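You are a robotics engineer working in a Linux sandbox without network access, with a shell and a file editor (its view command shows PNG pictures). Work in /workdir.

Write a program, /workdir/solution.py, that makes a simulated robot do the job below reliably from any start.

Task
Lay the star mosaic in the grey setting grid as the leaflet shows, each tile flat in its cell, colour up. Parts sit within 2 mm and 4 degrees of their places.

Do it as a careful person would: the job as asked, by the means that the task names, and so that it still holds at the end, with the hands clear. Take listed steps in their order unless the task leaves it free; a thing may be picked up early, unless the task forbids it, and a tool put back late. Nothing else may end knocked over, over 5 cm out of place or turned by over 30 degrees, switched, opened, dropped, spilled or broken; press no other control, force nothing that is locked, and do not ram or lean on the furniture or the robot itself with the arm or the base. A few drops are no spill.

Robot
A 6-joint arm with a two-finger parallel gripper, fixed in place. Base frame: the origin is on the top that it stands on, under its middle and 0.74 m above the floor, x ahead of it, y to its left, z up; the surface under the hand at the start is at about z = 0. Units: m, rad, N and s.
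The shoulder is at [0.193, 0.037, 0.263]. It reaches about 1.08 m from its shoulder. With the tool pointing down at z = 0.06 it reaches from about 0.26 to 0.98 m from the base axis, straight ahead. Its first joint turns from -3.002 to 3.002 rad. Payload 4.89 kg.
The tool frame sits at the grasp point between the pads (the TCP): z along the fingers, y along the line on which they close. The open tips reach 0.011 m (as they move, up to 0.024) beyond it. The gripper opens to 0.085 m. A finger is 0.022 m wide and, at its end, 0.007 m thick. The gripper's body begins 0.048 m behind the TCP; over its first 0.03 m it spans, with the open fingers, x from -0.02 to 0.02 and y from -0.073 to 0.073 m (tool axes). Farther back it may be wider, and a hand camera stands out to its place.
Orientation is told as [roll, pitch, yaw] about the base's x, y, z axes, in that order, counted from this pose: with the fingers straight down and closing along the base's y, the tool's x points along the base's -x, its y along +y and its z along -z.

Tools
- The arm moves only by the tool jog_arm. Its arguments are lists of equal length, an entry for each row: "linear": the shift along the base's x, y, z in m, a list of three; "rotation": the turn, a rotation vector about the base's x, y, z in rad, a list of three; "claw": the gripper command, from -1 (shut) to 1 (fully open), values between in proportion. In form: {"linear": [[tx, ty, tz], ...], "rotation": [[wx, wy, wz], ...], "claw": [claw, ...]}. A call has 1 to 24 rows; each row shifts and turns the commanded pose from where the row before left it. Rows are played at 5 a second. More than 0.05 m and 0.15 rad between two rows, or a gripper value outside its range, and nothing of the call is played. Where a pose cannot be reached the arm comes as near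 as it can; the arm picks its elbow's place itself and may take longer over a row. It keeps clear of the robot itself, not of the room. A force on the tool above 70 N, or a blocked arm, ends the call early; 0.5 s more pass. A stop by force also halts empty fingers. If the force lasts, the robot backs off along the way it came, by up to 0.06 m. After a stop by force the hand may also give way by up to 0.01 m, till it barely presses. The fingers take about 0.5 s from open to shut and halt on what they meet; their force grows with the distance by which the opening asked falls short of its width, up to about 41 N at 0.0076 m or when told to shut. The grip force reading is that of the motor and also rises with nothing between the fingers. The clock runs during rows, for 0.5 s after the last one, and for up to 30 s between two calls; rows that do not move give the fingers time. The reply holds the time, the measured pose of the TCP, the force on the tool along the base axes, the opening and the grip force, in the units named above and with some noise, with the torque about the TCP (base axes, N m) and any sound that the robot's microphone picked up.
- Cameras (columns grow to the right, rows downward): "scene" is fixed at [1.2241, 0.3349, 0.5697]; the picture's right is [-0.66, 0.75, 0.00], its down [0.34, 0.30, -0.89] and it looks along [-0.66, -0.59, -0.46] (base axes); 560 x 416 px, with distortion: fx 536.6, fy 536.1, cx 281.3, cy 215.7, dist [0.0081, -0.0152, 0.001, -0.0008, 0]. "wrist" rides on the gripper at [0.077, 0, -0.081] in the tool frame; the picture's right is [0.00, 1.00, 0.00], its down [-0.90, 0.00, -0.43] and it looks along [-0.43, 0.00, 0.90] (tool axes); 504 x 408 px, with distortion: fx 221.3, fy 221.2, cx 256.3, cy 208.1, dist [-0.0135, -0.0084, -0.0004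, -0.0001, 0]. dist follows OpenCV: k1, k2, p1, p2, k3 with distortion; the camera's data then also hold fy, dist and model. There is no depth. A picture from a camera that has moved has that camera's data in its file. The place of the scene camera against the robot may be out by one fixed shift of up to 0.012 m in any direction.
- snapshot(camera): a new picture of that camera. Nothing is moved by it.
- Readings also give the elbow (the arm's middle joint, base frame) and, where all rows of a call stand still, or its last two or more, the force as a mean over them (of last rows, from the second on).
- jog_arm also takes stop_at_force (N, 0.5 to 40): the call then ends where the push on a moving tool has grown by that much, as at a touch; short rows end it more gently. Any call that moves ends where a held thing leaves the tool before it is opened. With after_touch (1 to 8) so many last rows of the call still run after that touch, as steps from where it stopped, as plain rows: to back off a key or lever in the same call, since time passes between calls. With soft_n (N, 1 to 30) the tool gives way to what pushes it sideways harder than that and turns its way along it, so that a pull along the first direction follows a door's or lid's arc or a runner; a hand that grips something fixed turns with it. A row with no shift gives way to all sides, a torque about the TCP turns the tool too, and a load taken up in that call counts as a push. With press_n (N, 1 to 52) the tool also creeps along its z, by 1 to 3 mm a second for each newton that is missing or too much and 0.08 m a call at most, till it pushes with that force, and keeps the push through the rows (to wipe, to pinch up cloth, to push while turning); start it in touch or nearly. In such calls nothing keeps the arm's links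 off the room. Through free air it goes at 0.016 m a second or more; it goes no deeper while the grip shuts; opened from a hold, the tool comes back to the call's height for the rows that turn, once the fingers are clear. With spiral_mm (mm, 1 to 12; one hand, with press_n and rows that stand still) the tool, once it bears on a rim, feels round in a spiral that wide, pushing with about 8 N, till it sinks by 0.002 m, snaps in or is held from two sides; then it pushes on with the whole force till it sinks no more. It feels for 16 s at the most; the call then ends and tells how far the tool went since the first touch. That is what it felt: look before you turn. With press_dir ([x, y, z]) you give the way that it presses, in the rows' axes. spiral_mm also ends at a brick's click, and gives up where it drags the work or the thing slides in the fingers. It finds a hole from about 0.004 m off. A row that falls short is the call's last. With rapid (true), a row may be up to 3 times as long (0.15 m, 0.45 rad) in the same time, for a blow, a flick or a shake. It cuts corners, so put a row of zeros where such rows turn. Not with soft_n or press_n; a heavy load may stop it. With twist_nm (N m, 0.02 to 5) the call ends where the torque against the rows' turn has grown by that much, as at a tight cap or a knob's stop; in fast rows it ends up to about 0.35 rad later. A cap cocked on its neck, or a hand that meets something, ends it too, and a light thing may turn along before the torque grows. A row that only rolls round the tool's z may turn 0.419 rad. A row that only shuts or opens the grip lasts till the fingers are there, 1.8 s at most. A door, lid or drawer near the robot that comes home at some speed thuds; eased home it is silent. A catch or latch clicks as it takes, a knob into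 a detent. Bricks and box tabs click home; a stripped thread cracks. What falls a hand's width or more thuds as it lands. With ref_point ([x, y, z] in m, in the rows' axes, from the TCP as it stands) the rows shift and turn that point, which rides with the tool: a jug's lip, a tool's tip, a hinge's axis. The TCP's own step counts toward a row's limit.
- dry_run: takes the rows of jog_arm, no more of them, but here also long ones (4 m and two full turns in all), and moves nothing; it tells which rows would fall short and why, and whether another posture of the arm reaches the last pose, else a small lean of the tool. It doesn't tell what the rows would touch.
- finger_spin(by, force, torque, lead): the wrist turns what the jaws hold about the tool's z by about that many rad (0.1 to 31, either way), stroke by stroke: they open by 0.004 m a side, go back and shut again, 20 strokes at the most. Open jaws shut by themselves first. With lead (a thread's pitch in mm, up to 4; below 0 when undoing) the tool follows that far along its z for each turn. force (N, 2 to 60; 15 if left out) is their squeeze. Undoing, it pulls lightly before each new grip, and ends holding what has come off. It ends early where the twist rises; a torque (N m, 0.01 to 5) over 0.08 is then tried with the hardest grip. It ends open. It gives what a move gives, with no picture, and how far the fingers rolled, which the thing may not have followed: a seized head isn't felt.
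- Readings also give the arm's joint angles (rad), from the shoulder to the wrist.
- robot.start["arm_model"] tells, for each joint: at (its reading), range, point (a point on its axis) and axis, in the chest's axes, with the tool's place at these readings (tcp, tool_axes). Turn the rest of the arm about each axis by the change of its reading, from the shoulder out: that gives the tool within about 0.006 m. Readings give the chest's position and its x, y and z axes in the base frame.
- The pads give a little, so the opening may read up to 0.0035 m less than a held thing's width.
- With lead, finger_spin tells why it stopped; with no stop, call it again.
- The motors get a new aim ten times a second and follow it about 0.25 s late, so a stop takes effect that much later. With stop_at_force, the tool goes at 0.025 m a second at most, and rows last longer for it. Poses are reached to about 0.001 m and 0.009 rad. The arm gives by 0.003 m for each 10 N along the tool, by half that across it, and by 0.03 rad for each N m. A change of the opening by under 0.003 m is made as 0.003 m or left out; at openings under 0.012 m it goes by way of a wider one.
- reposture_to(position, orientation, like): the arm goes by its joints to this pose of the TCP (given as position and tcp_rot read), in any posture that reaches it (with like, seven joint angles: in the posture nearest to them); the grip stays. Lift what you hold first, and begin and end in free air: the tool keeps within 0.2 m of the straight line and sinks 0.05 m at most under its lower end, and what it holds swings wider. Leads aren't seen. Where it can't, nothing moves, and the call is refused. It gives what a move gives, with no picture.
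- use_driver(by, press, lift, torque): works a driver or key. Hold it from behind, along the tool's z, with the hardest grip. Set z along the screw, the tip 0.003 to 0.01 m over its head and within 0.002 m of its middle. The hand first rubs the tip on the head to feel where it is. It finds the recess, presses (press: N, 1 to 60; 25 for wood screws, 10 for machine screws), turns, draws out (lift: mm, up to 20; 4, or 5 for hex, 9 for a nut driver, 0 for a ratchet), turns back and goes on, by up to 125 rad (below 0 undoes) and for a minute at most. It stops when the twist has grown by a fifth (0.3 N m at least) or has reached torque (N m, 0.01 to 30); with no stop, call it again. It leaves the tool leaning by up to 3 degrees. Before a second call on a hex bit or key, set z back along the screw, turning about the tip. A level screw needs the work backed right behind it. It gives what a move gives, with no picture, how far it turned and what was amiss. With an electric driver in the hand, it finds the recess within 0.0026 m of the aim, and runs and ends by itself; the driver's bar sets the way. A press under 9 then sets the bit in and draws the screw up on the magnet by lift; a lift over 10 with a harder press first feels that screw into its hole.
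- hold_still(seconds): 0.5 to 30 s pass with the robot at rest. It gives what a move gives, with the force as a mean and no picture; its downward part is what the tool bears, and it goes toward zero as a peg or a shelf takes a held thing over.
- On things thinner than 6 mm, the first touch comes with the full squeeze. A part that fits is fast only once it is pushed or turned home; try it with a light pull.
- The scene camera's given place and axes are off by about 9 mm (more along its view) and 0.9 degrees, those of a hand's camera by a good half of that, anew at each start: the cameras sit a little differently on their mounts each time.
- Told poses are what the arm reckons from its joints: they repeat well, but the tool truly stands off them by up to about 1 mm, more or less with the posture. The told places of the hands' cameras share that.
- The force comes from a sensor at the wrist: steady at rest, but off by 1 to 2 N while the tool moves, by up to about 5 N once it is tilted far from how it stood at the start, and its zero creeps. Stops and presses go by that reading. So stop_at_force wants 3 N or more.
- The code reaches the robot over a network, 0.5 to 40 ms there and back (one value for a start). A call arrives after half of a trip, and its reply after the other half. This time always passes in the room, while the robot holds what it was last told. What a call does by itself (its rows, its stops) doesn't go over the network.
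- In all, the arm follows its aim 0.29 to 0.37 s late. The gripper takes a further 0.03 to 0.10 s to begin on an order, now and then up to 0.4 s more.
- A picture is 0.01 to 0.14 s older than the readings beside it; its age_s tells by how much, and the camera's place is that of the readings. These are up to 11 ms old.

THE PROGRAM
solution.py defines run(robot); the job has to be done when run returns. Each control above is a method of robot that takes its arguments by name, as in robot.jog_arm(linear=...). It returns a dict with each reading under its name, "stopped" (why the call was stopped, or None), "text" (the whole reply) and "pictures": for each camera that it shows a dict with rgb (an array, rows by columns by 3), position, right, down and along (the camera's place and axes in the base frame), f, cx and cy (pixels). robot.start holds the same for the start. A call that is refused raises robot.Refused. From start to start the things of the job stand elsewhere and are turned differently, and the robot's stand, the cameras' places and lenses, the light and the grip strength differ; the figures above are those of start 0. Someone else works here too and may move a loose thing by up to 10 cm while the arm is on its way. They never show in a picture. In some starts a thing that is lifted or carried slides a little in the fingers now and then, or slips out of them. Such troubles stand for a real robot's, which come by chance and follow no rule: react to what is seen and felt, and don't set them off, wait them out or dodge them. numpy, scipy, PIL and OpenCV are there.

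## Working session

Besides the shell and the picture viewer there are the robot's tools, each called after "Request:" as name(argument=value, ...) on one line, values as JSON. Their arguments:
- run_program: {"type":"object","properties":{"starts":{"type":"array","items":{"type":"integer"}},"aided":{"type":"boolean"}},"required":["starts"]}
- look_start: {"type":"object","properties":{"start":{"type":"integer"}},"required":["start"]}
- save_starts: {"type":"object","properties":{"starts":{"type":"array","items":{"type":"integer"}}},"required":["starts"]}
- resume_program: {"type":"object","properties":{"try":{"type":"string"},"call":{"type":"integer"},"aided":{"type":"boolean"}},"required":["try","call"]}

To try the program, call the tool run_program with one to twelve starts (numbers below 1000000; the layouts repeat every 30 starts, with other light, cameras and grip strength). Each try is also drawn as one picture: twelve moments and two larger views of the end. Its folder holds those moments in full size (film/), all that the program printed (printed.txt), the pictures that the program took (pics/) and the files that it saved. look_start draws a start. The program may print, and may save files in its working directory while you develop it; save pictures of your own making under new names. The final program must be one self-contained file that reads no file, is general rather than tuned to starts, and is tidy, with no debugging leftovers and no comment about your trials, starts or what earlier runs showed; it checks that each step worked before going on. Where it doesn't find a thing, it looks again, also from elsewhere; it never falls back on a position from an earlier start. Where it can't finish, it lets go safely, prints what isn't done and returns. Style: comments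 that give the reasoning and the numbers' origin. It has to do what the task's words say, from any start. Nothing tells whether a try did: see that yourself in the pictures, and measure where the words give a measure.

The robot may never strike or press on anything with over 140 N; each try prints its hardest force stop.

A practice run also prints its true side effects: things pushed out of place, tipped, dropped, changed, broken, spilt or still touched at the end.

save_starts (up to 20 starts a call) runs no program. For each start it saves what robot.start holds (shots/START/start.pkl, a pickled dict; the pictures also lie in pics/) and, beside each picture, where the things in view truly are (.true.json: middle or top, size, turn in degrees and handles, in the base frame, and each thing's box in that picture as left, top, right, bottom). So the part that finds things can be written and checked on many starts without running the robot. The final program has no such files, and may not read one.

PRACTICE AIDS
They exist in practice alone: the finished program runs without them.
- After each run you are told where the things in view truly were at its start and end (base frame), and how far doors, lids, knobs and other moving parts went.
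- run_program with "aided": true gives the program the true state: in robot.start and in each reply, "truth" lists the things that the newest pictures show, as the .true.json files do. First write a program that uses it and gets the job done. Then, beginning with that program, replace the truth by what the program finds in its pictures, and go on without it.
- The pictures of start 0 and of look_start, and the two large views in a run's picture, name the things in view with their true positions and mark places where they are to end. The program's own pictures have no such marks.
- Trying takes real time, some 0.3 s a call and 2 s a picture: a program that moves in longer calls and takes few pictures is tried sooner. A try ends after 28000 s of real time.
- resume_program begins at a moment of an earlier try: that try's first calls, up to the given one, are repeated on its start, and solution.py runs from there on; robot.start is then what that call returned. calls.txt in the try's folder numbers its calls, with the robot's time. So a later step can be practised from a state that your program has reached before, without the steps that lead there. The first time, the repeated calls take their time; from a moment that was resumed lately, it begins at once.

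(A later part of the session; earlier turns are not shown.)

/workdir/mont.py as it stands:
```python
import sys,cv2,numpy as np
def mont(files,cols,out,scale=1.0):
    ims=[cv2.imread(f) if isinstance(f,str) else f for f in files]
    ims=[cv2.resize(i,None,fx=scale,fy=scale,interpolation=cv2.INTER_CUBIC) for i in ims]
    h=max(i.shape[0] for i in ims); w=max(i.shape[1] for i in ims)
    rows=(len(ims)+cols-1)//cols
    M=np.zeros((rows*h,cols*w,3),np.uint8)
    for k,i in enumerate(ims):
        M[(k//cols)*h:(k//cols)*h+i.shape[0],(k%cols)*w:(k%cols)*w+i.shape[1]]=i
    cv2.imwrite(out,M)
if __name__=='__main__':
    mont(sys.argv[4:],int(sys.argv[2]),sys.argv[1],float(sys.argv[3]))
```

```bash
cd /workdir; cat parts/70_scene.py
```

```text
# ---------------------------------------------------------------- looking round
# Leans of the tool for a look, as turns about the line from the robot's column and across it.
# A negative turn across the line points the tool outward, which adds to the reach.
LEANS = [(0, 0), (0, -0.3), (0, 0.3), (0.3, 0), (-0.3, 0),
         (0, -0.6), (0, 0.6), (0.6, 0), (-0.6, 0), (0.45, 0.45), (-0.45, 0.45),
         (0, -0.85), (0, 0.85), (0.35, 0.78), (-0.35, 0.78), (0.6, 0.6), (-0.6, 0.6)]
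ROOM_STEP = 0.005
HIGH_LOOK = 0.52            # from this far the whole hand stays above the leaflet's top


def sight_pose(point, distance, axes):
    """The tool's pose that shows `point` in the middle of what the fingers leave free of the
    picture, 0.25 rad from the tool's axis."""
    sight = distance * np.array([-np.sin(0.25), 0, np.cos(0.25)])
    return Pose(axes, point - axes @ (sight + CAMERA_ON_TOOL.p))


class Scene:
    """What is known of the table, and the looks that find it out."""

    def __init__(self, arm):
        self.arm = arm
        self.grid = self.leaflet = None
        self.floor = FLOOR_Z    # the height of the grid's floor
        self.boards = []        # their corners
        self.laid = []          # (kind, number of the cell)
        self.tiles = []
        self.fallen = set()     # the kinds of which a tile has been lost from the hand
        self.surveys = []
        self.screens = robot_solids(arm.kinematics.shoulder)[:3]   # they hide the table

    def cell(self, kind, index):
        return self.grid @ kind.cells[index]

    def free_cells(self, kind):
        return [index for index in range(4) if (kind, index) not in self.laid]

    def cell_near(self, tile):
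        """The number of the free cell that this tile misses by less than 8 mm, or None."""
        for index in self.free_cells(tile.kind):
            cell = self.cell(tile.kind, index)
            over = Pose(levelled(tile.pose).R, at_height(tile.pose.p, cell.p[2]))
            if tile.kind.apart(over, cell) < 0.008 and tile.pose.p[2] < cell.p[2] + 0.012:
                return index
        return None

    def cell_holding(self, tile):
        """If this is a bar that lies in a cell on its side or its face, that cell's pose."""
        if tile.kind is BAR and tile.pose.tilt > 0.5:
            for cell in (self.cell(BAR, index) for index in self.free_cells(BAR)):
                off = cell.inverse()(tile.solid.mean(0)) + TILE_THICK / 2 * UP
                if np.all(np.abs(off) < (0.025, 0.012, 0.012)):
                    return cell
        return None

    def laid_solids(self, only=None):
        return [self.cell(kind, index)(kind.solid) for kind, index in self.laid
                if only in (None, kind)]

    def hidden(self, view, kind):
        """The pixels in which no loose tile of this kind is to be sought."""
        return grown(view.hand, 2) | view.outline(self.screens + self.laid_solids(kind), 1)

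    def tool_axes(self, point, yaws=None, leans=LEANS):
        """Ways to hold the tool over this point: upright first, and with the least turn."""
        if yaws is None:
            yaws = self.arm.aim.yaw + np.radians([180, 225, 135, 270, 90, 315, 45, 0])
        return [turn(turn_z(self.arm.bearing(point)) @ at_height(lean, 0)) @ turn_z(yaw) @ TOOL_DOWN
                for lean, yaw in itertools.product(leans, yaws)]

    def look_at(self, point, distance, yaws=None, leans=LEANS, wanted=None):
        """A view of `point` from the first pose that can be reached and whose line of sight,
        back from the point, is `wanted`; or None."""
        arm = self.arm
        opening = None if len(arm.load) else MAX_OPENING
        postures = [OUTWARD] if arm.posture == OUTWARD else [INWARD] + [OUTWARD] * (not len(arm.load))
        outline = arm.outline(arm.opening)
        # The robot's slab overhangs the table. Sights that pass it with 12 mm to spare go first.
        for margin, axes in itertools.product((0.012, 0), self.tool_axes(point, yaws, leans)):
            pose = sight_pose(point, distance, axes)
            passing = clearance(np.linspace(point, pose(CAMERA_ON_TOOL.p), 80), [fence(SLAB, 0)])
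            if pose(outline)[:, 2].min() < TRAVEL_Z or passing < margin:
                continue
            if wanted and not wanted(unit(pose(CAMERA_ON_TOOL.p) - point)):
                continue
            if any(arm.travel(pose, posture, opening) for posture in postures):
                return arm.look()
        return None

    def lookouts(self, first, further=()):
        """The point `first`, then points that cover all that the arm can reach, nearest first."""
        points = [at_height(self.arm.kinematics.shoulder, 0) + radius * turn_z(bearing)[:, 0]
                  for radius, step in ((0.38, 0.8), (0.78, 0.45))
                  for bearing in step * np.arange(-4, 5) if abs(bearing) < 1.9] + list(further)
        return [at_height(first, 0)] + sorted(points, key=lambda p: np.linalg.norm(p - first))

    def find_grid(self):
        """Seek the grid from the lookouts, at first or after it has been moved."""
        for point in self.lookouts(np.array([0.45, -0.15, 0]) if self.grid is None else self.grid.p):
            view = self.look_at(point, HIGH_LOOK, leans=LEANS[:2])
            grid = view and search_grid(view, self.laid, np.radians(np.arange(0, 90, 3)))
            if grid is None:
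                continue
            if self.grid is not None:
                # Keep the cells' numbers: of the four quarter turns take the nearest.
                twist = turn_of(grid.R @ self.grid.R.T)[2]
                grid = Pose(turn_z(wrap(twist, np.pi / 2)) @ self.grid.R, grid.p)
            if self.refit_grid(view, grid, [], (5, 3, 2), 0.01):
                return view
        raise Stuck("the grid is not to be seen")

    def refit_grid(self, view, grid, solids, reaches, spread):
        """Measure the grid anew in this view, near `grid`. Returns whether it was there."""
        grid = Pose(grid.R, at_height(grid.p, self.floor))
        laid = [(grid @ kind.cells[index])(kind.solid) for kind, index in self.laid]
        hidden = view.hand | view.outline(laid + solids + self.screens)
        grid, share, count = refine_grid(view, grid, hidden, reaches, spread)
        if share < 0.5 or count < 25:
            return False
        self.grid = grid
        return True

    def check_grid(self, view, solids=()):
        """Whether this close view shows the grid where it was; if not, it is sought anew."""
        if self.refit_grid(view, self.grid, list(solids), (5, 2.5, 1.5), 0.003):
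            return True
        dbg("  GRID LOST")  #DEV
        self.find_grid()
        return False

    def find_leaflet(self, views):
        """Find the leaflet, which stands beside the grid and faces it, to 3 cm."""
        guesses = [[*(self.grid.p + away * turn_z(bearing)[:, 1])[:2], bearing + skew]
                   for bearing in np.radians(np.arange(0, 360, 5))
                   for away in (0.16, 0.2, 0.24, 0.28, 0.32) for skew in (-0.3, 0, 0.3)]
        for point in self.lookouts(self.grid.p)[1:5]:
            pose, score = fit_sheet(views, paper, LEAFLET, LEAFLET_LEAN, guesses, 0.012)
            if score > 0.36:
                break
            views += filter(None, [self.look_at(point, HIGH_LOOK, leans=LEANS[:2])])
        self.set_leaflet(pose, 0.03)

    def set_leaflet(self, pose, margin):
        """Its stand fills the space behind it."""
        self.leaflet, sheet = pose, pose(LEAFLET)
        behind = at_height(sheet[2:], 0) - 0.06 * unit(at_height(pose.R[:, 2], 0))
        self.screens[3:] = [np.vstack([sheet, behind])]
        self.arm.fences[4:] = [fence(self.screens[3], margin)]

    def calibrate(self):
        """Find the camera's mount from views of the empty grid all round, some leaning.
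        Returns these views."""
        arm, views = self.arm, []
        yaws = arm.bearing(self.grid.p) + np.linspace(-2.9, 2.3, 7)
        for number, yaw in enumerate(yaws if arm.joints[5] > 0 else yaws[::-1]):
            views += filter(None, [self.look_at(self.grid.p, 0.23, [yaw],
                                                np.roll(LEANS[:5], -number, 0))])
        if len(views) < 3:
            raise Trouble("the grid cannot be seen from enough sides")
        mount, grid, share = calibrate(views, self.grid, arm.mount)
        dbg("calibrated", len(views), "%.2f" % share)  #DEV
        if share < 0.75:
            raise Trouble("the views of the grid do not agree")
        arm.mount, self.grid, self.floor = mount, grid, grid.p[2]
        arm.gains = arm.gains * white_balance(views, self.grid)
        return views

    @property
    def base(self):
        """The grid as two solids: its wooden base, and its plate up to the top of the ribs."""
        return [self.grid(box((-half, half), (-half, half), (-FLOOR_Z, top)))
                for half, top in ((WOOD_HALF, -WOOD_BELOW), (PLATE_HALF, RIB_HIGH))]

    def over_grid(self, point, margin=0.0):
        return np.abs(self.grid.inverse()(point)[:2]).max() < WOOD_HALF + margin

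    def highest_rest(self, point):
        """The highest level on which a loose tile can rest at this point."""
        return FLOOR_Z + TILE_THICK if self.over_grid(point, 0.04) else BOARD_THICK

    def body_maps(self, view, hidden, kind):
        """Laid white tiles would pass for the grey of any other, so they are left out."""
        whites = view.outline(self.laid_solids(WHITE), 1)
        return view.body_maps(kind, hidden | whites, self.base[1])

    def floor_level(self, view, hidden, image):
        """The image's level on the grid's floor, in the square cells that are seen."""
        pixels = view.project(self.grid(np.array([cell.p * [1, 1, 0] for cell in SQUARE.cells])))
        columns, rows = np.int32(pixels[view.shows(pixels, hidden)]).T
        return np.median(cv2.blur(image, (5, 5))[rows, columns]) if len(rows) else np.inf

    def spots(self, view, hidden, image, least, centre, half):
        """The patches in the image that are seen steeply enough and are within reach."""
        return [spot for spot in tile_spots(view, image, least, hidden, centre, half)
                if np.linalg.norm(view.rise(spot[0])) < 2.2 and np.linalg.norm(spot[0]) < 1.2]

    def face_spots(self, view, hidden, kind, centre, half):
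        """Patches of this colour. On the grid a white one has to stand out from the grey
        floor by a sixth or more."""
        image = view.likeness(kind)
        spots = self.spots(view, hidden, image, kind.least, centre, half)
        if kind is not WHITE:
            return spots
        floor = self.floor_level(view, hidden, image)
        return [(point, floor - 0.1 if self.over_grid(point) else low, high)
                for point, low, high in spots if high > floor + 0.15 or not self.over_grid(point)]

    def body_spots(self, view, hidden, maps, centre, half):
        return self.spots(view, hidden, np.ascontiguousarray(maps[..., 0]), 0.75, centre, half)

    def shows_back(self, view, tile):
        """Whether a white tile that lies flat has its grey back up. The green of its face is
        1.2 times the red of wood or more, and 1.8 times that of the table; its back's is about
        1.0 and 1.4 times that. On the grid, the face is a fifth brighter than the floor.
        Above 230 the picture begins to clip; then the face is the likelier side."""
        kind, hidden = tile.kind, self.hidden(view, tile.kind)
        columns, rows = np.int32(np.clip(view.project(tile.pose(0.4 * kind.rim)), 0, view.size - 1)).T
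        green = np.median(view.rgb[rows, columns, 1])
        if green > 230:
            return False
        if self.over_grid(tile.pose.p):
            return green < 1.2 * self.floor_level(view, hidden, view.rgb[..., 1].copy()) < np.inf
        ring = np.vstack([tile.pose(kind.rim + away * kind.outward) for away in (0.02, 0.03)])
        pixels = view.project(at_height(ring, BOARD_THICK / 2))
        bare = view.shows(pixels, hidden | view.outline(self.solids(), 3))
        columns, rows = np.int32(pixels[bare]).T
        least = view.rgb[rows, columns, 0] * np.where(wood(view)[rows, columns] > 0.5, 1.14, 1.7)
        dbg("   white %.2f" % (green / np.median(least)), len(least))  #DEV
        return len(least) > 8 and green < np.median(least)

    def enter(self, tile):
        """Put a tile on the list, in place of what was known less surely of the same one."""
        known = [other for other in self.tiles if other.kind is tile.kind and other is not tile
                 and (other.covers(tile.pose.p) or tile.covers(other.pose.p))]
        if all(tile.trust >= other.trust for other in known):
            tile.failures = max(other.failures for other in known + [tile])
            self.tiles = [other for other in self.tiles if other not in known + [tile]] + [tile]

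    def note_tiles(self, view, kinds, centre, half):
        """Enter the tiles whose faces this view shows, taking them as flat for now."""
        for kind in kinds:
            hidden, found = self.hidden(view, kind), []
            for spot in self.face_spots(view, hidden, kind, centre, half):
                point, low, high = spot
                if any(tile.covers(point) for tile in found):
                    continue
                pose, score = guess_flat(view, hidden, kind, spot, self.highest_rest(point))
                pose, fit = refine_tile([view], [hidden], kind, pose, LYING / 2, (2, 1.5))
                trust = score * (0.2 + 0.7 * fit) * min(1, (high - low) / 0.6)
                # The grey sides of other tiles get a trust of up to a third as white faces.
                least = 0 if kind is not WHITE else 0.3 if self.over_grid(point) else 0.5
                if score > 0.35 and trust > least:
                    found.append(Tile(kind, levelled(pose), trust))
            for tile in found:
                self.enter(tile)

    def note_bodies(self, view, kind, centre, half):
        """Enter what this view shows of tiles of this kind that lie some other way up."""
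        hidden = self.hidden(view, kind)
        maps = self.body_maps(view, hidden, kind)
        for point, *_ in self.body_spots(view, hidden, maps, centre, half)[:16]:
            if not any(tile.covers(point) for tile in self.tiles if tile.trust > 0.5):
                pose, score = BODIES[kind].guess([view], [maps], point, self.highest_rest(point))
                dbg("   note body %.2f" % score, np.round(point, 3))  #DEV
                if score > 0.55:
                    self.enter(Tile(kind, pose, 0.7 * score))

    def measurements(self, tile, views):
        """Poses that these views give for the tile, the likeliest first, each with the number
        of views that agree on it. If the tile has been moved, they are of others near by."""
        kind, view = tile.kind, views[-1]
        hiddens = [self.hidden(each, kind) for each in views]
        # The outline of a white face is less telling, as it lacks a hue.
        good_fit = 0.85 if kind is WHITE and not self.over_grid(tile.pose.p) else 0.8
        if tile.trust == 1 and (len(views) > 1 or self.over_grid(tile.pose.p)):
            pose, fit, count = settle_tile(views, hiddens, kind, tile.pose)
            dbg("   follow %.2f" % fit, count, "tilt %.0f" % np.degrees(pose.tilt))  #DEV
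            if fit > good_fit and count >= min(2, len(views)):
                yield pose, count
        maps = [self.body_maps(each, hidden, kind) for each, hidden in zip(views, hiddens)]
        middle = tile.solid.mean(0)
        others = [other for other in self.tiles if other is not tile and other.trust > 0.5]
        tries = [(spot, True) for spot in self.face_spots(view, hiddens[-1], kind, middle, 0.16)]
        tries += [(spot, False) for spot in self.body_spots(view, hiddens[-1], maps[-1], middle, 0.16)]
        tries = [(spot, coloured) for spot, coloured in tries if tile.covers(spot[0]) or not any(
            other.covers(spot[0]) for other in others if other.kind is kind or not coloured)]
        tries.sort(key=lambda entry: np.linalg.norm(entry[0][0] - middle) - 0.03 * entry[1])
        for spot, coloured in tries[:5]:
            point, highest = spot[0], self.highest_rest(spot[0])
            face, fit, count = (measure_face(views, hiddens, kind, spot, highest) if coloured
                                else (None, 0, 0))
            if fit > good_fit:
                yield face, count
            # Views from before the tile was found elsewhere may not show it.
            showing = [entry for entry in zip(views, hiddens, maps) if entry[0] is view
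                       or entry[0].shows(entry[0].project(point[None]), entry[1], 20)[0]]
            pose, score = measure_body(*zip(*showing), kind, point, highest)
            if score > (0.45 if len(showing) > 1 else 0.52):
                yield pose, len(showing)
            if fit > good_fit - 0.15 and face.tilt < 0.01:
                yield face, count

    def measure(self, tile, views):
        """Measure the tile in these views. Returns the number of those that agree on it."""
        for pose, count in self.measurements(tile, views):
            tile.pose, tile.trust = pose, 1.0
            self.enter(tile)
            if tile.kind is WHITE:
                # Of a white tile only the brightness tells face from back, and only if level.
                if pose.R[2, 2] < -0.3:
                    tile.pose = pose @ WHITE.turned_over
                if tile.flat and WHITE in self.fallen and self.shows_back(views[-1], tile):
                    tile.pose = tile.pose @ WHITE.turned_over
            return count
        return 0

    def survey(self):
        """Look over the boards, which lie on either side of the grid, along the leaflet."""
        self.boards = []
        for side in (1, -1):
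            point = at_height(self.grid.p + side * 0.3 * self.leaflet.R[:, 0], 0)
            view = self.look_at(point, 0.45)
            if view:
                self.surveys.append(view)
                self.note_tiles(view, KINDS, point, 0.42)
                guesses = [(point + shift)[:2].tolist() + [self.leaflet.yaw]
                           for shift in box(*[np.linspace(-0.16, 0.16, 21)] * 2, (0,))]
                pose, score = fit_sheet([view], wood, BOARD, np.eye(3), guesses, 0.005,
                                        self.screens + self.base)
                dbg("board %.2f" % score, np.round(pose.p[:2], 3))  #DEV
                self.boards += [pose(BOARD)] if score > 0.25 else []

    def measure_leaflet(self, views):
        """With the calibrated camera the leaflet is found to 5 mm."""
        guess = [*self.leaflet.p[:2], self.leaflet.yaw]
        self.set_leaflet(fit_sheet(views, paper, LEAFLET, LEAFLET_LEAN, [guess], 0.003)[0], 0.008)

    def solids(self, without=None):
        """The grid, the laid tiles and those of the loose ones that are surely there."""
        return self.base + self.laid_solids() + [
            tile.solid for tile in self.tiles if tile is not without and tile.trust > 0.5]

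    def ways_out(self, tile):
        """Shifts that slide this tile into the open, the best first. It is kept from running
        into anything, and from going up onto a board."""
        middle, shoulder = tile.solid.mean(0), self.arm.kinematics.shoulder
        rim = at_height(np.vstack([tile.solid, tile.pose(tile.kind.rim[::2])]), 0)
        shifts = np.array([[length * turn_z(heading)[:, 0] for length in np.arange(0, 0.25, 0.01)]
                           for heading in self.grid.yaw + np.radians(np.arange(0, 360, 7.5))])
        blocked, room = 0, 0.05
        for number, solid in enumerate(self.boards + self.solids(tile) + self.screens):
            planes = fence(prism(solid, -1, 1), 0)
            if solid[:, 2].max() < middle[2] + 0.004 and clearance(middle[None], [planes]) < 0:
                continue        # the tile lies on this one
            gaps = ((shifts[:, :, None] + rim) @ planes[:, :3].T + planes[:, 3]).max(3).min(2)
            # The pose is 2 mm unsure, and what overlaps from the start does no harm.
            blocked = np.maximum(blocked, np.minimum(gaps[:, :1], 0) - 0.002 - gaps)
            room = np.minimum(room, gaps + 0.04 * (number < len(self.boards)))
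        # The upright tool works best 0.35 to 0.75 m from the robot's column, ahead of it,
        # and 0.4 m or more from the pole.
        reach, apart = (np.linalg.norm((middle + shifts - point)[..., :2], axis=2)
                        for point in (shoulder, POLE.mean(0)))
        awkward = sum(np.maximum(excess, 0) for excess in (
            np.abs(reach - 0.55) - 0.2, (shoulder - middle - shifts)[..., 0] + 0.03, 0.4 - apart))
        chance = np.random.default_rng(tile.failures).random((len(shifts), 1))
        costs = (8 * np.maximum.accumulate(blocked, 1) - room + 0.12 * np.linalg.norm(shifts, axis=2)
                 + 0.3 * awkward + 0.003 * tile.failures * chance)
        # One shift for each heading, of 2 cm or more.
        best = 2 + costs[:, 2:].argmin(1)
        order = np.argsort(costs[np.arange(len(best)), best])
        return shifts[order, best[order]]

    def room(self):
        """A lattice of points on the table, and how far each is from anything but bare wood."""
        free = False
        for view in self.surveys:
            hidden = view.hand | view.outline(self.screens, 4)
            rgb, valid, world = view.from_above(cv2.GaussianBlur(view.rgb, (0, 0), 1.5), hidden,
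                                                self.grid.p, 0.6, ROOM_STEP, 0.0)
            # Table and wood are brown, unlike the floor of the room; any edge shows in the hue.
            hue = rgb / (rgb.sum(2, keepdims=True) + 25)
            uneven = cv2.morphologyEx(hue, cv2.MORPH_GRADIENT, np.ones((3, 3))).max(2) > 0.02
            free = free | valid & ~uneven & (hue[..., 0] - hue[..., 1] > 0.035)
        free = np.uint8(free & (np.abs(self.grid.inverse()(world)[..., :2]).max(2) > WOOD_HALF))
        for tile in self.tiles:
            if tile.trust > 0.3:
                corners = (tile.solid - world[0, 0])[:, :2] / ROOM_STEP
                cv2.fillConvexPoly(free, cv2.convexHull(np.int32(np.rint(corners))), 0)
        free[[0, -1]] = free[:, [0, -1]] = 0
        return world, ROOM_STEP * cv2.distanceTransform(free, cv2.DIST_L2, 5)

    def free_places(self, rim, start):
        """Points and turns at which a shape with this rim has 20 mm of room all round, which
        the fingers need. They lie well inside the upright tool's reach of 0.28 to 0.94 m from
        the robot's column, and come in the order of the detour between `start` and the grid.
        Last come those behind the leaflet, and those so far round that the elbow nears the pole."""
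        world, room = self.room()
        points = world[::5, ::5].reshape(-1, 3)
        reach = np.linalg.norm((points - self.arm.kinematics.shoulder)[:, :2], axis=1)
        points = points[(reach > 0.36) & (reach < 0.82)]
        behind = (points - self.leaflet.p) @ self.leaflet.R[:, 2] < 0.03
        far_round = points[:, 0] < self.arm.kinematics.shoulder[0] + 0.05
        detour = (np.linalg.norm(points - start, axis=1) + 0.6 * behind + 0.3 * far_round
                  + 1.2 * np.linalg.norm(points - self.grid.p, axis=1))
        places = []
        for yaw in np.radians(np.arange(-180, 180, 30)):
            at = np.float32((points[:, None] + rim @ turn_z(yaw).T - world[0, 0]) / ROOM_STEP)
            least = cv2.remap(room, at[..., 0], at[..., 1], cv2.INTER_LINEAR).min(1)
            # Up to 15 mm more room is worth a detour.
            costs = detour + 0.03 * abs(yaw) - 10 * np.minimum(least, 0.035)
            places += [(costs[k], points[k], yaw) for k in np.flatnonzero(least > 0.02)]
        return [place[1:] for place in sorted(places, key=lambda place: place[0])]
```

```bash
cd /workdir; cat parts/45_tiles.py
```

```text
# ---------------------------------------------------------------- finding tiles
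def contrasts(views, maps, turns, places, inner, outer):
    """For many poses of a flat shape: by how much the maps (0 to 1) are higher at its points
    `inner` than at its points `outer`. What is not seen counts as one half."""
    points = np.vstack([inner, outer]) @ turns.transpose(0, 2, 1) + places[:, None]
    total = 0
    for view, values in zip(views, maps):
        pixels = np.float32(view.project(points))
        seen = cv2.remap(values, pixels[..., 0], pixels[..., 1], cv2.INTER_LINEAR,
                         borderValue=0.5)
        facing = ((view.camera.p - places) * turns[:, :, 2]).sum(1) > 0
        total = total + facing * (seen[:, :len(inner)].mean(1) - seen[:, len(inner):].mean(1))
    return total / len(views)


def climb(score, guesses, spread, rounds=9):
    """Random search: scatter ever more closely round the best guesses so far."""
    random = np.random.default_rng(0)
    scores = score(guesses)
    for turn_number in range(rounds):
        kept = np.argsort(-scores)[:max(3, 24 - 3 * turn_number)]
        fresh = guesses[random.choice(kept, 240)]
        fresh = fresh + random.normal(size=fresh.shape) * spread * 0.75 ** turn_number
        guesses, scores = np.vstack([guesses[kept], fresh]), np.r_[scores[kept], score(fresh)]
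    return guesses[scores.argmax()], scores.max()


def tile_spots(view, image, least, hidden, centre, half):
    """Places within `half` of `centre` where the image stands out and exceeds `least`, the
    clearest first, each with the level of its surroundings and its own."""
    step = 0.0025
    flat, valid, world = view.from_above(image, hidden, centre, half, step, 0.022)
    flat = cv2.GaussianBlur(flat, (0, 0), 1.2)
    # An opening with a 60 mm disc wipes out every tile and leaves boards, table and leaflet.
    disc = cv2.getStructuringElement(cv2.MORPH_ELLIPSE, (25, 25))
    ground = cv2.dilate(cv2.erode(np.where(valid, flat, flat.max()), disc), disc)
    raised = valid & (flat - ground > 0.3) & (flat > least)
    raised &= flat - ground > 0.5 * cv2.dilate(raised * (flat - ground), np.ones((7, 7)))
    depth = cv2.GaussianBlur(cv2.distanceTransform(np.uint8(raised), cv2.DIST_L2, 5), (0, 0), 1)
    rows, columns = np.nonzero((depth >= cv2.dilate(depth, np.ones((9, 9)))) & (depth > 1.6))
    spots = []
    for at in sorted(zip(rows, columns), key=lambda at: ground[at] - flat[at]):
        if all(np.linalg.norm(world[at] - spot[0]) > 0.018 for spot in spots):
            spots.append((world[at], ground[at], flat[at]))
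    return spots


def guess_flat(view, hidden, kind, spot, highest):
    """The flat pose, resting no higher than `highest`, that best covers the coloured patch at
    `spot` to within a few millimetres, and its score from 0 to 1."""
    point, low, high = spot
    level = np.clip((view.likeness(kind) - low) / (high - low) * 2.5 - 0.9, 0, 1)
    level = np.float32(np.where(hidden > 0, 0.5, level))
    inner = np.vstack([kind.rim - 0.002 * kind.outward, 0.5 * kind.rim[::2]])
    outer = kind.rim + 0.003 * kind.outward

    def poses(x):
        """From the yaw, the shift along and across the tile, and the height of its back."""
        turns = Rotation.from_rotvec(x[:, :1] * UP).as_matrix()
        places = point + (turns @ at_height(x[:, 1:3], 0)[..., None])[..., 0]
        z = np.clip(x[:, 3], 0, highest) + TILE_THICK
        return turns, places + np.outer(z - point[2], view.rise(point))

    random = np.random.default_rng(0)
    guesses = np.column_stack([random.uniform(0, 2 * np.pi, 600),
                               random.uniform(-1, 1, (600, 2)) * [kind.radius - 0.015, 0.005],
                               random.uniform(-0.005, highest + 0.005, 600)])
    best, score = climb(lambda x: contrasts([view], [level], *poses(x), inner, outer), guesses,
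                        np.array([0.006 / kind.radius, kind.radius / 8, 0.003, 0.005]))
    turns, places = poses(best[None])
    return Pose(turns[0], places[0]), score


def tile_matches(view, kind, pose, hidden, reach):
    """Seek the outline of the coloured glaze within `reach` px of where the pose puts it.
    Returns (model points, pixels found, normals), their errors in px and the number sought."""
    outward = kind.outward @ pose.R.T
    # On a side that faces the camera the outline lies where the glaze ends. White tiles
    # have no hue to tell it from the grey; their edge shows 1 mm under the face.
    near = ((view.camera.p - pose(kind.rim)) * outward).sum(1) > 0
    points = kind.rim - np.outer(near * (0.001 if kind.tint is None else GLAZE_DEEP), UP)
    pixels = view.project(pose(points))
    normals = view.across(pose(points), outward, np.cross(outward, pose.R[:, 2]))
    sought = view.shows(pixels, hidden) & view.shows(pixels + 1.5 * normals, hidden)
    points, pixels, normals, near = (a[sought] for a in (points, pixels, normals, near))
    if len(points) == 0:
        return (points, pixels, normals), np.zeros(0), 0
    steps = profile_steps(reach)
    rgb = view.profiles(view.rgb, pixels, normals, steps)
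    inside = view.profiles(view.rgb, pixels, normals, np.array([-reach - 1.5]))[:, 0]
    if kind.tint is None:
        change = rgb[:, :-4] - rgb[:, 4:]
        slopes = np.linalg.norm(change, axis=2) / (inside.sum(1)[:, None] + 25) * 5
        # The face is even, so its edge is the first clear change on the way out.
        clear = slopes > np.maximum(0.1, 0.3 * slopes.max(1, keepdims=True))
        index = (clear[:, :-1] & (slopes[:, :-1] > slopes[:, 1:])).argmax(1)
    else:
        # Against the background, colours mix in proportion. Toward the tile's own side the
        # shading changes as well, which dividing by the brightness takes out.
        light = np.where(near[:, None], rgb.sum(2), inside.sum(1)[:, None]) + 25
        tinted = rgb @ kind.tint / light
        slopes = tinted[:, :-4] - tinted[:, 4:]
        index = slopes.argmax(1)
    place, height, is_peak = peak_places(slopes, steps, index)
    found = is_peak & (height > 0.08)
    matches = points[found], (pixels + place[:, None] * normals)[found], normals[found]
    return matches, np.where(near, 0.6, 0.3)[found], len(points)


def refine_tile(views, hiddens, kind, pose, spread, reaches=(4, 2.5, 1.5)):
    """Fit the tile's outline in all views, held to `pose` within the six rows of `spread`
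    (turns and shifts). Returns the pose and how well the outline then fits, from 0 to 1."""
    prior, step = pose, np.zeros(7)

    def strays(x):
        # Blur swells a bright outline by 0 to 0.3 px, which is fitted along with the pose.
        trial = prior.nudged(x[:6] @ spread)
        return np.concatenate([misfits(view, matches, trial) + 0.15 * (1 + x[6])
                               for view, (matches, _, _) in zip(views, found)])

    def residuals(x):
        # Stray points count less and less. Neighbouring points share their errors,
        # so four of them weigh as one against the prior.
        off = strays(x) / np.maximum(errors, reach / 4)
        return np.r_[np.sign(off) * np.sqrt(np.log1p(off ** 2)) / 2, x]

    for reach in reaches:
        found = [tile_matches(view, kind, pose, hidden, reach)
                 for view, hidden in zip(views, hiddens)]
        errors = np.concatenate([own for _, own, _ in found])
        step = least_squares(residuals, step, max_nfev=15).x
        pose = prior.nudged(step[:6] @ spread)
    fitting = (1 / (1 + (strays(step) / (2 * errors)) ** 2)).sum()
    return pose, fitting / max(12, sum(sought for *_, sought in found))


# Spreads for refine_tile: a tile that lies flat at an unsure height, and one that may lean.
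LYING = np.diag([1e-3, 1e-3, 0.1, 0.004, 0.004, 0.008])
LEANING = np.diag([0.3, 0.3, 0.15, 0.006, 0.006, 0.008])


def settle_tile(views, hiddens, kind, pose):
    """Refine a guess in the last view, then in all that show the face. The tile counts as
    flat if that fits about as well. Returns the pose, its fit and the number of those views."""
    pose, fit = refine_tile(views[-1:], hiddens[-1:], kind, pose, LEANING)
    facing = [(view, hidden) for view, hidden in zip(views, hiddens) if view.faces(pose)]
    if not facing:
        return pose, 0.0, 0
    pose, fit = refine_tile(*zip(*facing), kind, pose, LEANING)
    if pose.tilt < np.radians(7):
        flat, flat_fit = refine_tile(*zip(*facing), kind, levelled(pose), LYING)
        if flat_fit > fit - 0.05:
            pose, fit = levelled(flat), max(fit, flat_fit)
    return pose, fit, len(facing)


class Body:
    """A kind of tile as a solid, to be matched where its face is not seen or does not stand
    out. Its faces are numbered as in `Kind.normals`."""

    def __init__(self, kind):
        self.kind, count = kind, len(kind.corners)
        ring, later = np.arange(count), np.roll(np.arange(count), -1)
        # The edges round the face, round the back and between the two: their ends and faces.
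        self.starts, self.ends = np.r_[ring, ring + count, ring], np.r_[later, later + count, ring + count]
        self.left = np.tile(ring + 2, 3)
        self.right = np.r_[np.repeat([0, 1], count), np.roll(ring, 1) + 2]
        # Sample points, as mixtures of the corners: their face, whether glazed, and their area.
        top, back = np.split(np.eye(2 * count), 2)
        area, rows = ConvexHull(kind.corners[:, :2]).volume, []
        for k, share in itertools.product(ring, (0.2, 0.5, 0.8)):
            upper, lower = ((1 - share) * face[k] + share * face[later[k]] for face in (top, back))
            side = np.linalg.norm(kind.corners[later[k]] - kind.corners[k]) * TILE_THICK
            for inset in (0.2, 0.55):
                rows += [(upper + inset * (top.mean(0) - upper), 0, True, area / (6 * count)),
                         (lower + inset * (back.mean(0) - lower), 1, False, area / (6 * count))]
            rows += [(upper + depth * (lower - upper), 2 + k, depth < 0.1, side / 12)
                     for depth in (0.08, 0.33, 0.6, 0.87)]
        mixtures, self.face, self.glazed, self.area = map(np.array, zip(*rows))
        patch = 2 * self.face + self.glazed
        fellows = patch[:, None] == patch
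        self.mixtures, self.averaging = np.float32(mixtures), np.float32(fellows / fellows.sum(0))

    @staticmethod
    def sample(maps, pixels):
        flat = np.ascontiguousarray(pixels.reshape(len(pixels), -1, 2))
        seen = cv2.remap(maps, flat, None, cv2.INTER_LINEAR, borderValue=(0.5, 0, 0, 0))
        return np.moveaxis(seen.reshape(*pixels.shape[:-1], 4), -1, 0)

    def outline_scores(self, maps, corners, facing):
        """How much of the outline, where a face that is seen meets one that is not, lies on
        the border of body or glaze, or at least on a step in brightness. Unseen counts 0.4."""
        starts = corners[:, self.starts]
        spans = corners[:, self.ends] - starts
        normals = unit(spans[..., ::-1] * np.float32([1, -1]))
        normals *= np.sign(((starts - corners.mean(1, keepdims=True)) * normals).sum(2))[..., None]
        points = starts + np.float32([0.15, 0.5, 0.85])[:, None, None, None] * spans
        body, glaze, light, known = np.stack([self.sample(maps, np.moveaxis(points + off * normals, 0, 2))
                                              for off in (-3.5, -1.3, 1.3, 3.5)], 1)
        edge = np.max([body[:2].mean(0) - body[2:].mean(0),
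                       (glaze[:2].mean(0) - glaze[2:].mean(0)) * (self.right == 0)[:, None],
                       0.7 * np.minimum(np.abs(light[1] - light[2]) / 0.3, 1) * body[1]], 0)
        edge = 0.4 + (edge - 0.4) * known[1] * known[2]
        lengths = np.linalg.norm(spans, axis=2) * ((facing[:, self.left] > 0) != (facing[:, self.right] > 0))
        return (edge.mean(2) * lengths).sum(1) / (lengths.sum(1) + 1e-9)

    def flaws(self, maps, corners, facing):
        """How much of the inside is no body, is unevenly lit within a face, or has the glaze
        in the wrong place. White glaze only shows in being brighter than the grey next to it."""
        body, glaze, light, known = self.sample(maps, self.mixtures @ corners)
        weights = np.maximum(facing, 0)[:, self.face] * self.area
        weights *= known / (weights.sum(1, keepdims=True) + 1e-12)
        if self.kind.tint is None:
            brighter = np.clip((light - np.roll(light, -1, 1)) / 0.2, -1, 1)
            colour = -0.4 * brighter * (self.glazed & (self.face > 1))
        else:
            colour = 0.6 * np.abs(glaze - self.glazed)
        uneven = np.minimum(np.abs(light - light @ self.averaging), 0.3)
        return (weights * (0.4 * (1 - body) + 0.6 * uneven + colour)).sum(1)

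    def scores(self, views, all_maps, turns, places):
        """For many poses: near 1 for a perfect match, and under 0.4 where there is no tile."""
        kind, total = self.kind, 0
        for view, maps in zip(views, all_maps):
            eye = np.einsum("nij,ni->nj", turns, view.camera.p - places)
            facing = eye @ kind.normals.T - (kind.solid @ kind.normals.T).max(0)
            corners = np.float32(view.project(kind.solid @ turns.transpose(0, 2, 1) + places[:, None]))
            total += self.outline_scores(maps, corners, facing) - self.flaws(maps, corners, facing)
        return total / len(views)

    def guess(self, views, all_maps, point, highest):
        """The best pose near `point`, resting no higher than `highest`, and its score. Each
        face is tried as the lowest, both lying on it and leaning."""
        kind, middle = self.kind, self.kind.solid.mean(0)

        def poses(x):
            """From yaw, lean, shift, a further shift along the tile and its lowest height."""
            turns = (Rotation.from_rotvec(at_height(x[:, 1:3], 0))
                     * Rotation.from_rotvec(x[:, :1] * UP) * rest).as_matrix()
            z = np.clip(x[:, 6], 0, highest) - (turns[:, 2] @ (kind.solid - middle).T).min(1)
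            places = (point + at_height(x[:, 3:5], 0) + turns[:, :, 0] * x[:, 5:6]
                      + np.outer(z - point[2], views[-1].rise(point)))
            return turns, places - turns @ middle

        random, found = np.random.default_rng(0), []
        count, length = int(25000 * kind.radius), kind.radius - 0.02
        for lean, normal in itertools.product((0, 0.4), kind.normals):
            if (kind.corners @ normal).max() > 0.05:
                continue        # a bar does not stay on end
            rest = Rotation.align_vectors([-UP], [normal])[0]
            guesses = np.column_stack([
                random.uniform(0, 2 * np.pi, count),
                random.normal(size=(count, 2)) * lean * min(1, 0.04 / kind.radius),
                random.uniform(-1, 1, (count, 3)) * [0.012, 0.012, length],
                random.uniform(-0.005, highest + 0.005, count)])
            spread = np.array([0.008 / kind.radius, lean / 2, lean / 2, 0.004, 0.004, length / 5, 0.004])
            best, score = climb(lambda x: self.scores(views, all_maps, *poses(x)), guesses, spread, 10)
            turns, places = poses(best[None])
            # A leaning pose has more freedom, so it has to do clearly better.
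            found.append((Pose(turns[0], places[0]), score - 0.03 * (lean > 0)))
        return max(found, key=lambda result: result[1])


BODIES = {kind: Body(kind) for kind in KINDS}


def measure_face(views, hiddens, kind, spot, highest):
    """The pose of a tile whose face is at `spot` in the last view and about level, how well
    its outline fits, and the number of the views that show it."""
    pose, score = guess_flat(views[-1], hiddens[-1], kind, spot, highest)
    if score < 0.78:
        dbg("   score %.2f" % score)  #DEV
        return pose, 0.0, 0
    pose, fit, count = settle_tile(views, hiddens, kind, pose)
    dbg("   try %.2f %.2f" % (score, fit), count, "tilt %.0f" % np.degrees(pose.tilt), "low %.1f" % (1000 * pose(kind.solid)[:, 2].min()))  #DEV
    return pose, fit * (-0.006 < pose(kind.solid)[:, 2].min() < highest + 0.008), count


def measure_body(views, hiddens, all_maps, kind, point, highest):
    """The pose of a tile near `point`, whichever way up, and its score. Where its face is
    seen well, the outline of that gives the pose more finely."""
    pose, score = BODIES[kind].guess(views, all_maps, point, highest)
    settled, fit, count = settle_tile(views, hiddens, kind, pose)
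    second = BODIES[kind].scores(views, all_maps, settled.R[None], settled.p[None])[0]
    dbg("   body %.2f n%d tilt %.0f low %.0f | settled %.2f n%d %.2f" % (score, len(views), np.degrees(angle_of(pose.R[2, 2])), 1000 * pose(kind.solid)[:, 2].min(), fit, count, second))  #DEV
    if fit > 0.7 and count >= min(2, len(views)) and second > score - 0.12:
        return settled, score
    return levelled(pose) if pose.R[2, 2] > np.cos(np.radians(7)) else pose, score


# ---------------------------------------------------------------- the leaflet and the boards
# The leaflet is an A3 sheet that leans back by 30 degrees. Its frame lies in the middle of
# its foot, with y up the sheet and z out of its face. The boards were measured in pictures.
LEAFLET = np.array([(-0.21, 0, 0), (0.21, 0, 0), (0.21, 0.297, 0), (-0.21, 0.297, 0)])
LEAFLET_LEAN = turn([np.pi / 3, 0, 0])
BOARD = at_height([(-0.137, -0.152), (0.137, -0.152), (0.137, 0.152), (-0.137, 0.152)], BOARD_THICK)


def paper(view):
    """From 0 to 1. Closing fills in the print; the paper is the brightest broad thing."""
    light = cv2.morphologyEx(view.rgb.min(2), cv2.MORPH_CLOSE, np.ones((7, 7)))
    return np.clip((light - 110) / 60, 0, 1)


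def wood(view):
    """From 0 to 1. Green exceeds blue by 7 % of the brightness in wood, by 4 % in the table."""
    return np.clip(((view.rgb[..., 1] - view.rgb[..., 2]) / (view.rgb.sum(2) + 25) - 0.043) / 0.02, 0, 1)


def fit_sheet(views, material, corners, lean, guesses, margin, screens=()):
    """The pose, to about `margin`, of a flat thing of this material and outline, and its score
    from 0 to 1. Each guess is its x, y and yaw."""
    maps = [np.float32(np.where(grown(view.hand, 5) | view.outline(screens), 0.5, material(view)))
            for view in views]
    rim, outward = rim_of(corners, 0.02, 0.02)
    inner = np.vstack([rim - margin * outward, rim - 3 * margin * outward])
    outer = np.vstack([rim + margin * outward, rim + 1.5 * margin * outward])

    def poses(x):
        return Rotation.from_rotvec(x[:, 2:] * UP).as_matrix() @ lean, at_height(x[:, :2], 0)

    best, score = climb(lambda x: contrasts(views, maps, *poses(x), inner, outer),
                        np.array(guesses), np.array([0.02, 0.02, 0.08]), 14)
    turns, places = poses(best[None])
    return Pose(turns[0], places[0]), score
```

```bash
cd /workdir; cat t_snaps.py t_pics.py t_calls.py; timeout 100 python t_calls.py 025_start154 1360 1480 | head -80
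```

```text
"""t_snaps.py tag t0 n: numbers of the next n snapshots"""
import sys,replay
def snaps(tag,t0,n):
    t=0;out=[]
    for i,(name,kw,r) in enumerate(replay.load(tag)):
        if name!='mark' and 't' in r: t=r['t']
        if name=='snapshot' and t>=t0 and len(out)<n: out.append(i)
    return out
if __name__=='__main__':
    a=sys.argv[1:]
    print(' '.join('%s:%d'%(a[k],i) for k in range(0,len(a),3) for i in snaps(a[k],float(a[k+1]),int(a[k+2]))))
"""t_pics.py out cols scale tag:call ... """
import sys,replay,cv2
from mont import mont
ims=[];logs={}
for a in sys.argv[4:]:
    tag,i=a.split(':')
    if tag not in logs: logs[tag]=replay.load(tag)
    r=replay.unstrip(logs[tag][int(i)][2]); im=list(r['pictures'].values())[0]['rgb'][...,::-1].copy()
    cv2.putText(im,a,(5,15),0,.5,(0,255,255),1); ims.append(im)
mont(ims,int(sys.argv[2]),sys.argv[1],float(sys.argv[3]))
"""t_calls.py tag t0 t1: the calls in that time"""
import sys,replay,numpy as np
log=replay.load(sys.argv[1]); t0,t1=float(sys.argv[2]),float(sys.argv[3]); t=0
for i,(n,kw,r) in enumerate(log):
    if n=='mark': continue
    if 't' in r: t=r['t']
    if t0<=t<=t1:
        if n=='jog_arm':
            L=np.array(kw['linear']); print(i,'%.1f'%t,'jog',len(L),np.round(L.sum(0)*1000,1),{k:v for k,v in kw.items() if k not in('linear','rotation','claw')},'->',np.round(r['position'],4),np.round(r['tcp_rot'],2),'F',r['wrist_force'],'w',r['gripper_width'],str(r['stopped'])[:100])
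        elif n=='dry_run': print(i,'dry',r['text'][:150].replace('\n',' '))
        else: print(i,n)
7 1364.7 jog 18 [570.9 119.4  24.7] {} -> [ 0.7899 -0.2533  0.3554] [ 0.    0.   -3.02] F [0.0, -0.3, -1.0] w 0.0851 None
8 snapshot
9 dry every row is in reach
10 1369.9 jog 14 [-360.  -105.5 -207.7] {} -> [ 0.4296 -0.3595  0.1483] [ 0.    0.   -3.02] F [0.7, -0.1, -1.0] w 0.0851 None
11 snapshot
12 dry every row is in reach
13 1376.2 jog 24 [40.1  2.3  3. ] {} -> [ 0.4694 -0.3573  0.1505] [ 0.08  0.16 -0.32] F [0.0, 0.0, -0.4] w 0.0851 None
14 1380.7 jog 19 [28.6  8.1  2.2] {} -> [ 0.4978 -0.3489  0.1529] [ 0.21 -0.22  1.67] F [0.1, -0.5, -0.7] w 0.0851 None
15 snapshot
16 dry every row is in reach
17 1387.8 jog 24 [ -9.6  -2.7 -23.8] {} -> [ 0.4892 -0.3515  0.1293] [-0.02  0.14 -0.93] F [0.3, 0.1, -0.7] w 0.0077 None
18 1392.5 jog 20 [-10.7   2.5 -18.8] {} -> [ 0.4784 -0.3491  0.1106] [ 0.    0.   -3.01] F [0.2, 0.2, -0.7] w 0.0077 None
19 1396.0 jog 12 [ -0.1   0.1 -50. ] {'stop_at_force': 4} -> [ 0.4782 -0.3487  0.066 ] [ 0.    0.   -3.01] F [0.3, -0.3, -0.4] w 0.0077 stopped in row 10: the force on the tool changed by as much as was asked; the commanded pose now lie
20 1401.6 jog 24 [  2.6 -19.8  -0.1] {'press_n': 6} -> [ 0.4802 -0.3689  0.0614] [-0.    0.   -3.01] F [0.2, -0.1, -0.7] w 0.0077 None
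21 1404.0 jog 9 [ 1. -8.  0.] {'press_n': 6} -> [ 0.4809 -0.3763  0.0442] [-0.   -0.   -3.01] F [-3.4, 2.6, 9.1] w 0.008 None
22 1406.0 jog 6 [ 0.1 -0.2 42.1] {} -> [ 0.4814 -0.377   0.0825] [-0.    0.   -3.01] F [0.2, -0.1, -1.1] w 0.0077 None
23 dry every row is in reach
24 1407.6 jog 4 [-31.7  20.   64.1] {} -> [ 0.4497 -0.3567  0.1469] [ 0.    0.   -3.01] F [0.5, -0.5, -1.2] w 0.0851 None
25 snapshot
26 dry every row is in reach
27 1414.2 jog 24 [15.9  2.6 -6.2] {} -> [ 0.4655 -0.3546  0.1404] [ 0.06  0.15 -0.38] F [0.1, -0.2, -0.8] w 0.0851 None
28 1418.9 jog 20 [11.1  5.  -4.9] {} -> [ 0.4765 -0.3492  0.1357] [ 0.2  -0.23  1.68] F [-0.2, -0.4, -0.2] w 0.0851 None
29 snapshot
30 dry every row is in reach
31 1427.0 jog 24 [  1.   -2.2 -23. ] {} -> [ 0.4778 -0.3513  0.1124] [-0.02  0.13 -0.94] F [-0.2, 0.0, -0.2] w 0.008 None
32 1431.7 jog 20 [ -2.    2.  -18.3] {} -> [ 0.4754 -0.3492  0.0946] [ 0.    0.   -3.02] F [0.2, -0.1, -0.3] w 0.008 None
33 1433.8 jog 4 [  0.   -0.1 -34.8] {'stop_at_force': 4} -> [ 0.4757 -0.3496  0.0661] [-0.    0.   -3.02] F [0.1, 0.5, 0.4] w 0.008 stopped in row 3: the force on the tool changed by as much as was asked; the commanded pose now lies
34 1438.5 jog 20 [  3.7 -13.6   0. ] {'press_n': 8} -> [ 0.4793 -0.364   0.0657] [ 0.   -0.   -3.02] F [-1.4, -0.6, 7.0] w 0.008 None
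35 1440.0 jog 4 [-3.3 21.5  7.6] {} -> [ 0.4761 -0.3415  0.0704] [ 0.    0.   -3.01] F [0.5, -0.1, -0.9] w 0.008 None
36 1441.0 jog 2 [0. 0. 0.] {} -> [ 0.4761 -0.3417  0.0704] [ 0.    0.   -3.01] F [0.2, -0.1, -0.8] w 0.008 None
37 1442.8 jog 8 [ -0.1  -0.6 -11.1] {'stop_at_force': 4} -> [ 0.4762 -0.3418  0.0661] [ 0.    0.   -3.02] F [0.2, -0.7, -0.2] w 0.008 stopped in row 6: the force on the tool changed by as much as was asked; the commanded pose now lies
38 1444.5 jog 5 [ 0.   0.  20.2] {} -> [ 0.4762 -0.3419  0.0858] [ 0.    0.   -3.02] F [0.3, 0.3, -1.2] w 0.008 None
39 1445.8 jog 2 [0. 0. 0.] {} -> [ 0.4763 -0.3419  0.0858] [ 0.    0.   -3.02] F [0.1, 0.3, -1.2] w 0.014 None
40 1447.3 jog 4 [0.  0.  0.3] {} -> [ 0.4763 -0.3419  0.0858] [ 0.    0.   -3.02] F [0.1, 0.0, -1.4] w 0.014 None
41 dry every row is in reach
42 1448.9 jog 3 [-28.  -10.9  58.1] {} -> [ 0.4481 -0.3528  0.1447] [ 0.    0.   -3.02] F [0.2, 0.3, -1.1] w 0.0851 None
43 snapshot
44 dry every row is in reach
45 1455.3 jog 24 [31.7  0.4 -2.5] {} -> [ 0.4798 -0.3517  0.1423] [ 0.08  0.15 -0.32] F [-0.2, 0.0, -0.7] w 0.0851 None
46 1459.8 jog 19 [22.3  5.2 -1.9] {} -> [ 0.5023 -0.3475  0.1403] [ 0.21 -0.22  1.67] F [-0.1, -0.5, -0.5] w 0.0851 None
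47 snapshot
48 dry every row is in reach
49 1467.6 jog 24 [-12.8  -3.1 -16.7] {} -> [ 0.4894 -0.3507  0.1235] [-0.02  0.13 -0.93] F [0.4, 0.0, -0.8] w 0.0077 None
50 1472.3 jog 20 [-12.6   1.7 -13.2] {} -> [ 0.4764 -0.3487  0.1103] [-0.   -0.   -3.01] F [0.1, -0.4, -0.6] w 0.0077 None
51 1475.8 jog 12 [  0.    0.  -50.1] {'stop_at_force': 4} -> [ 0.4766 -0.3484  0.0659] [-0.   -0.   -3.01] F [-0.4, 0.4, 0.4] w 0.0077 stopped in row 10: the force on the tool changed by as much as was asked; the commanded pose now lie
```

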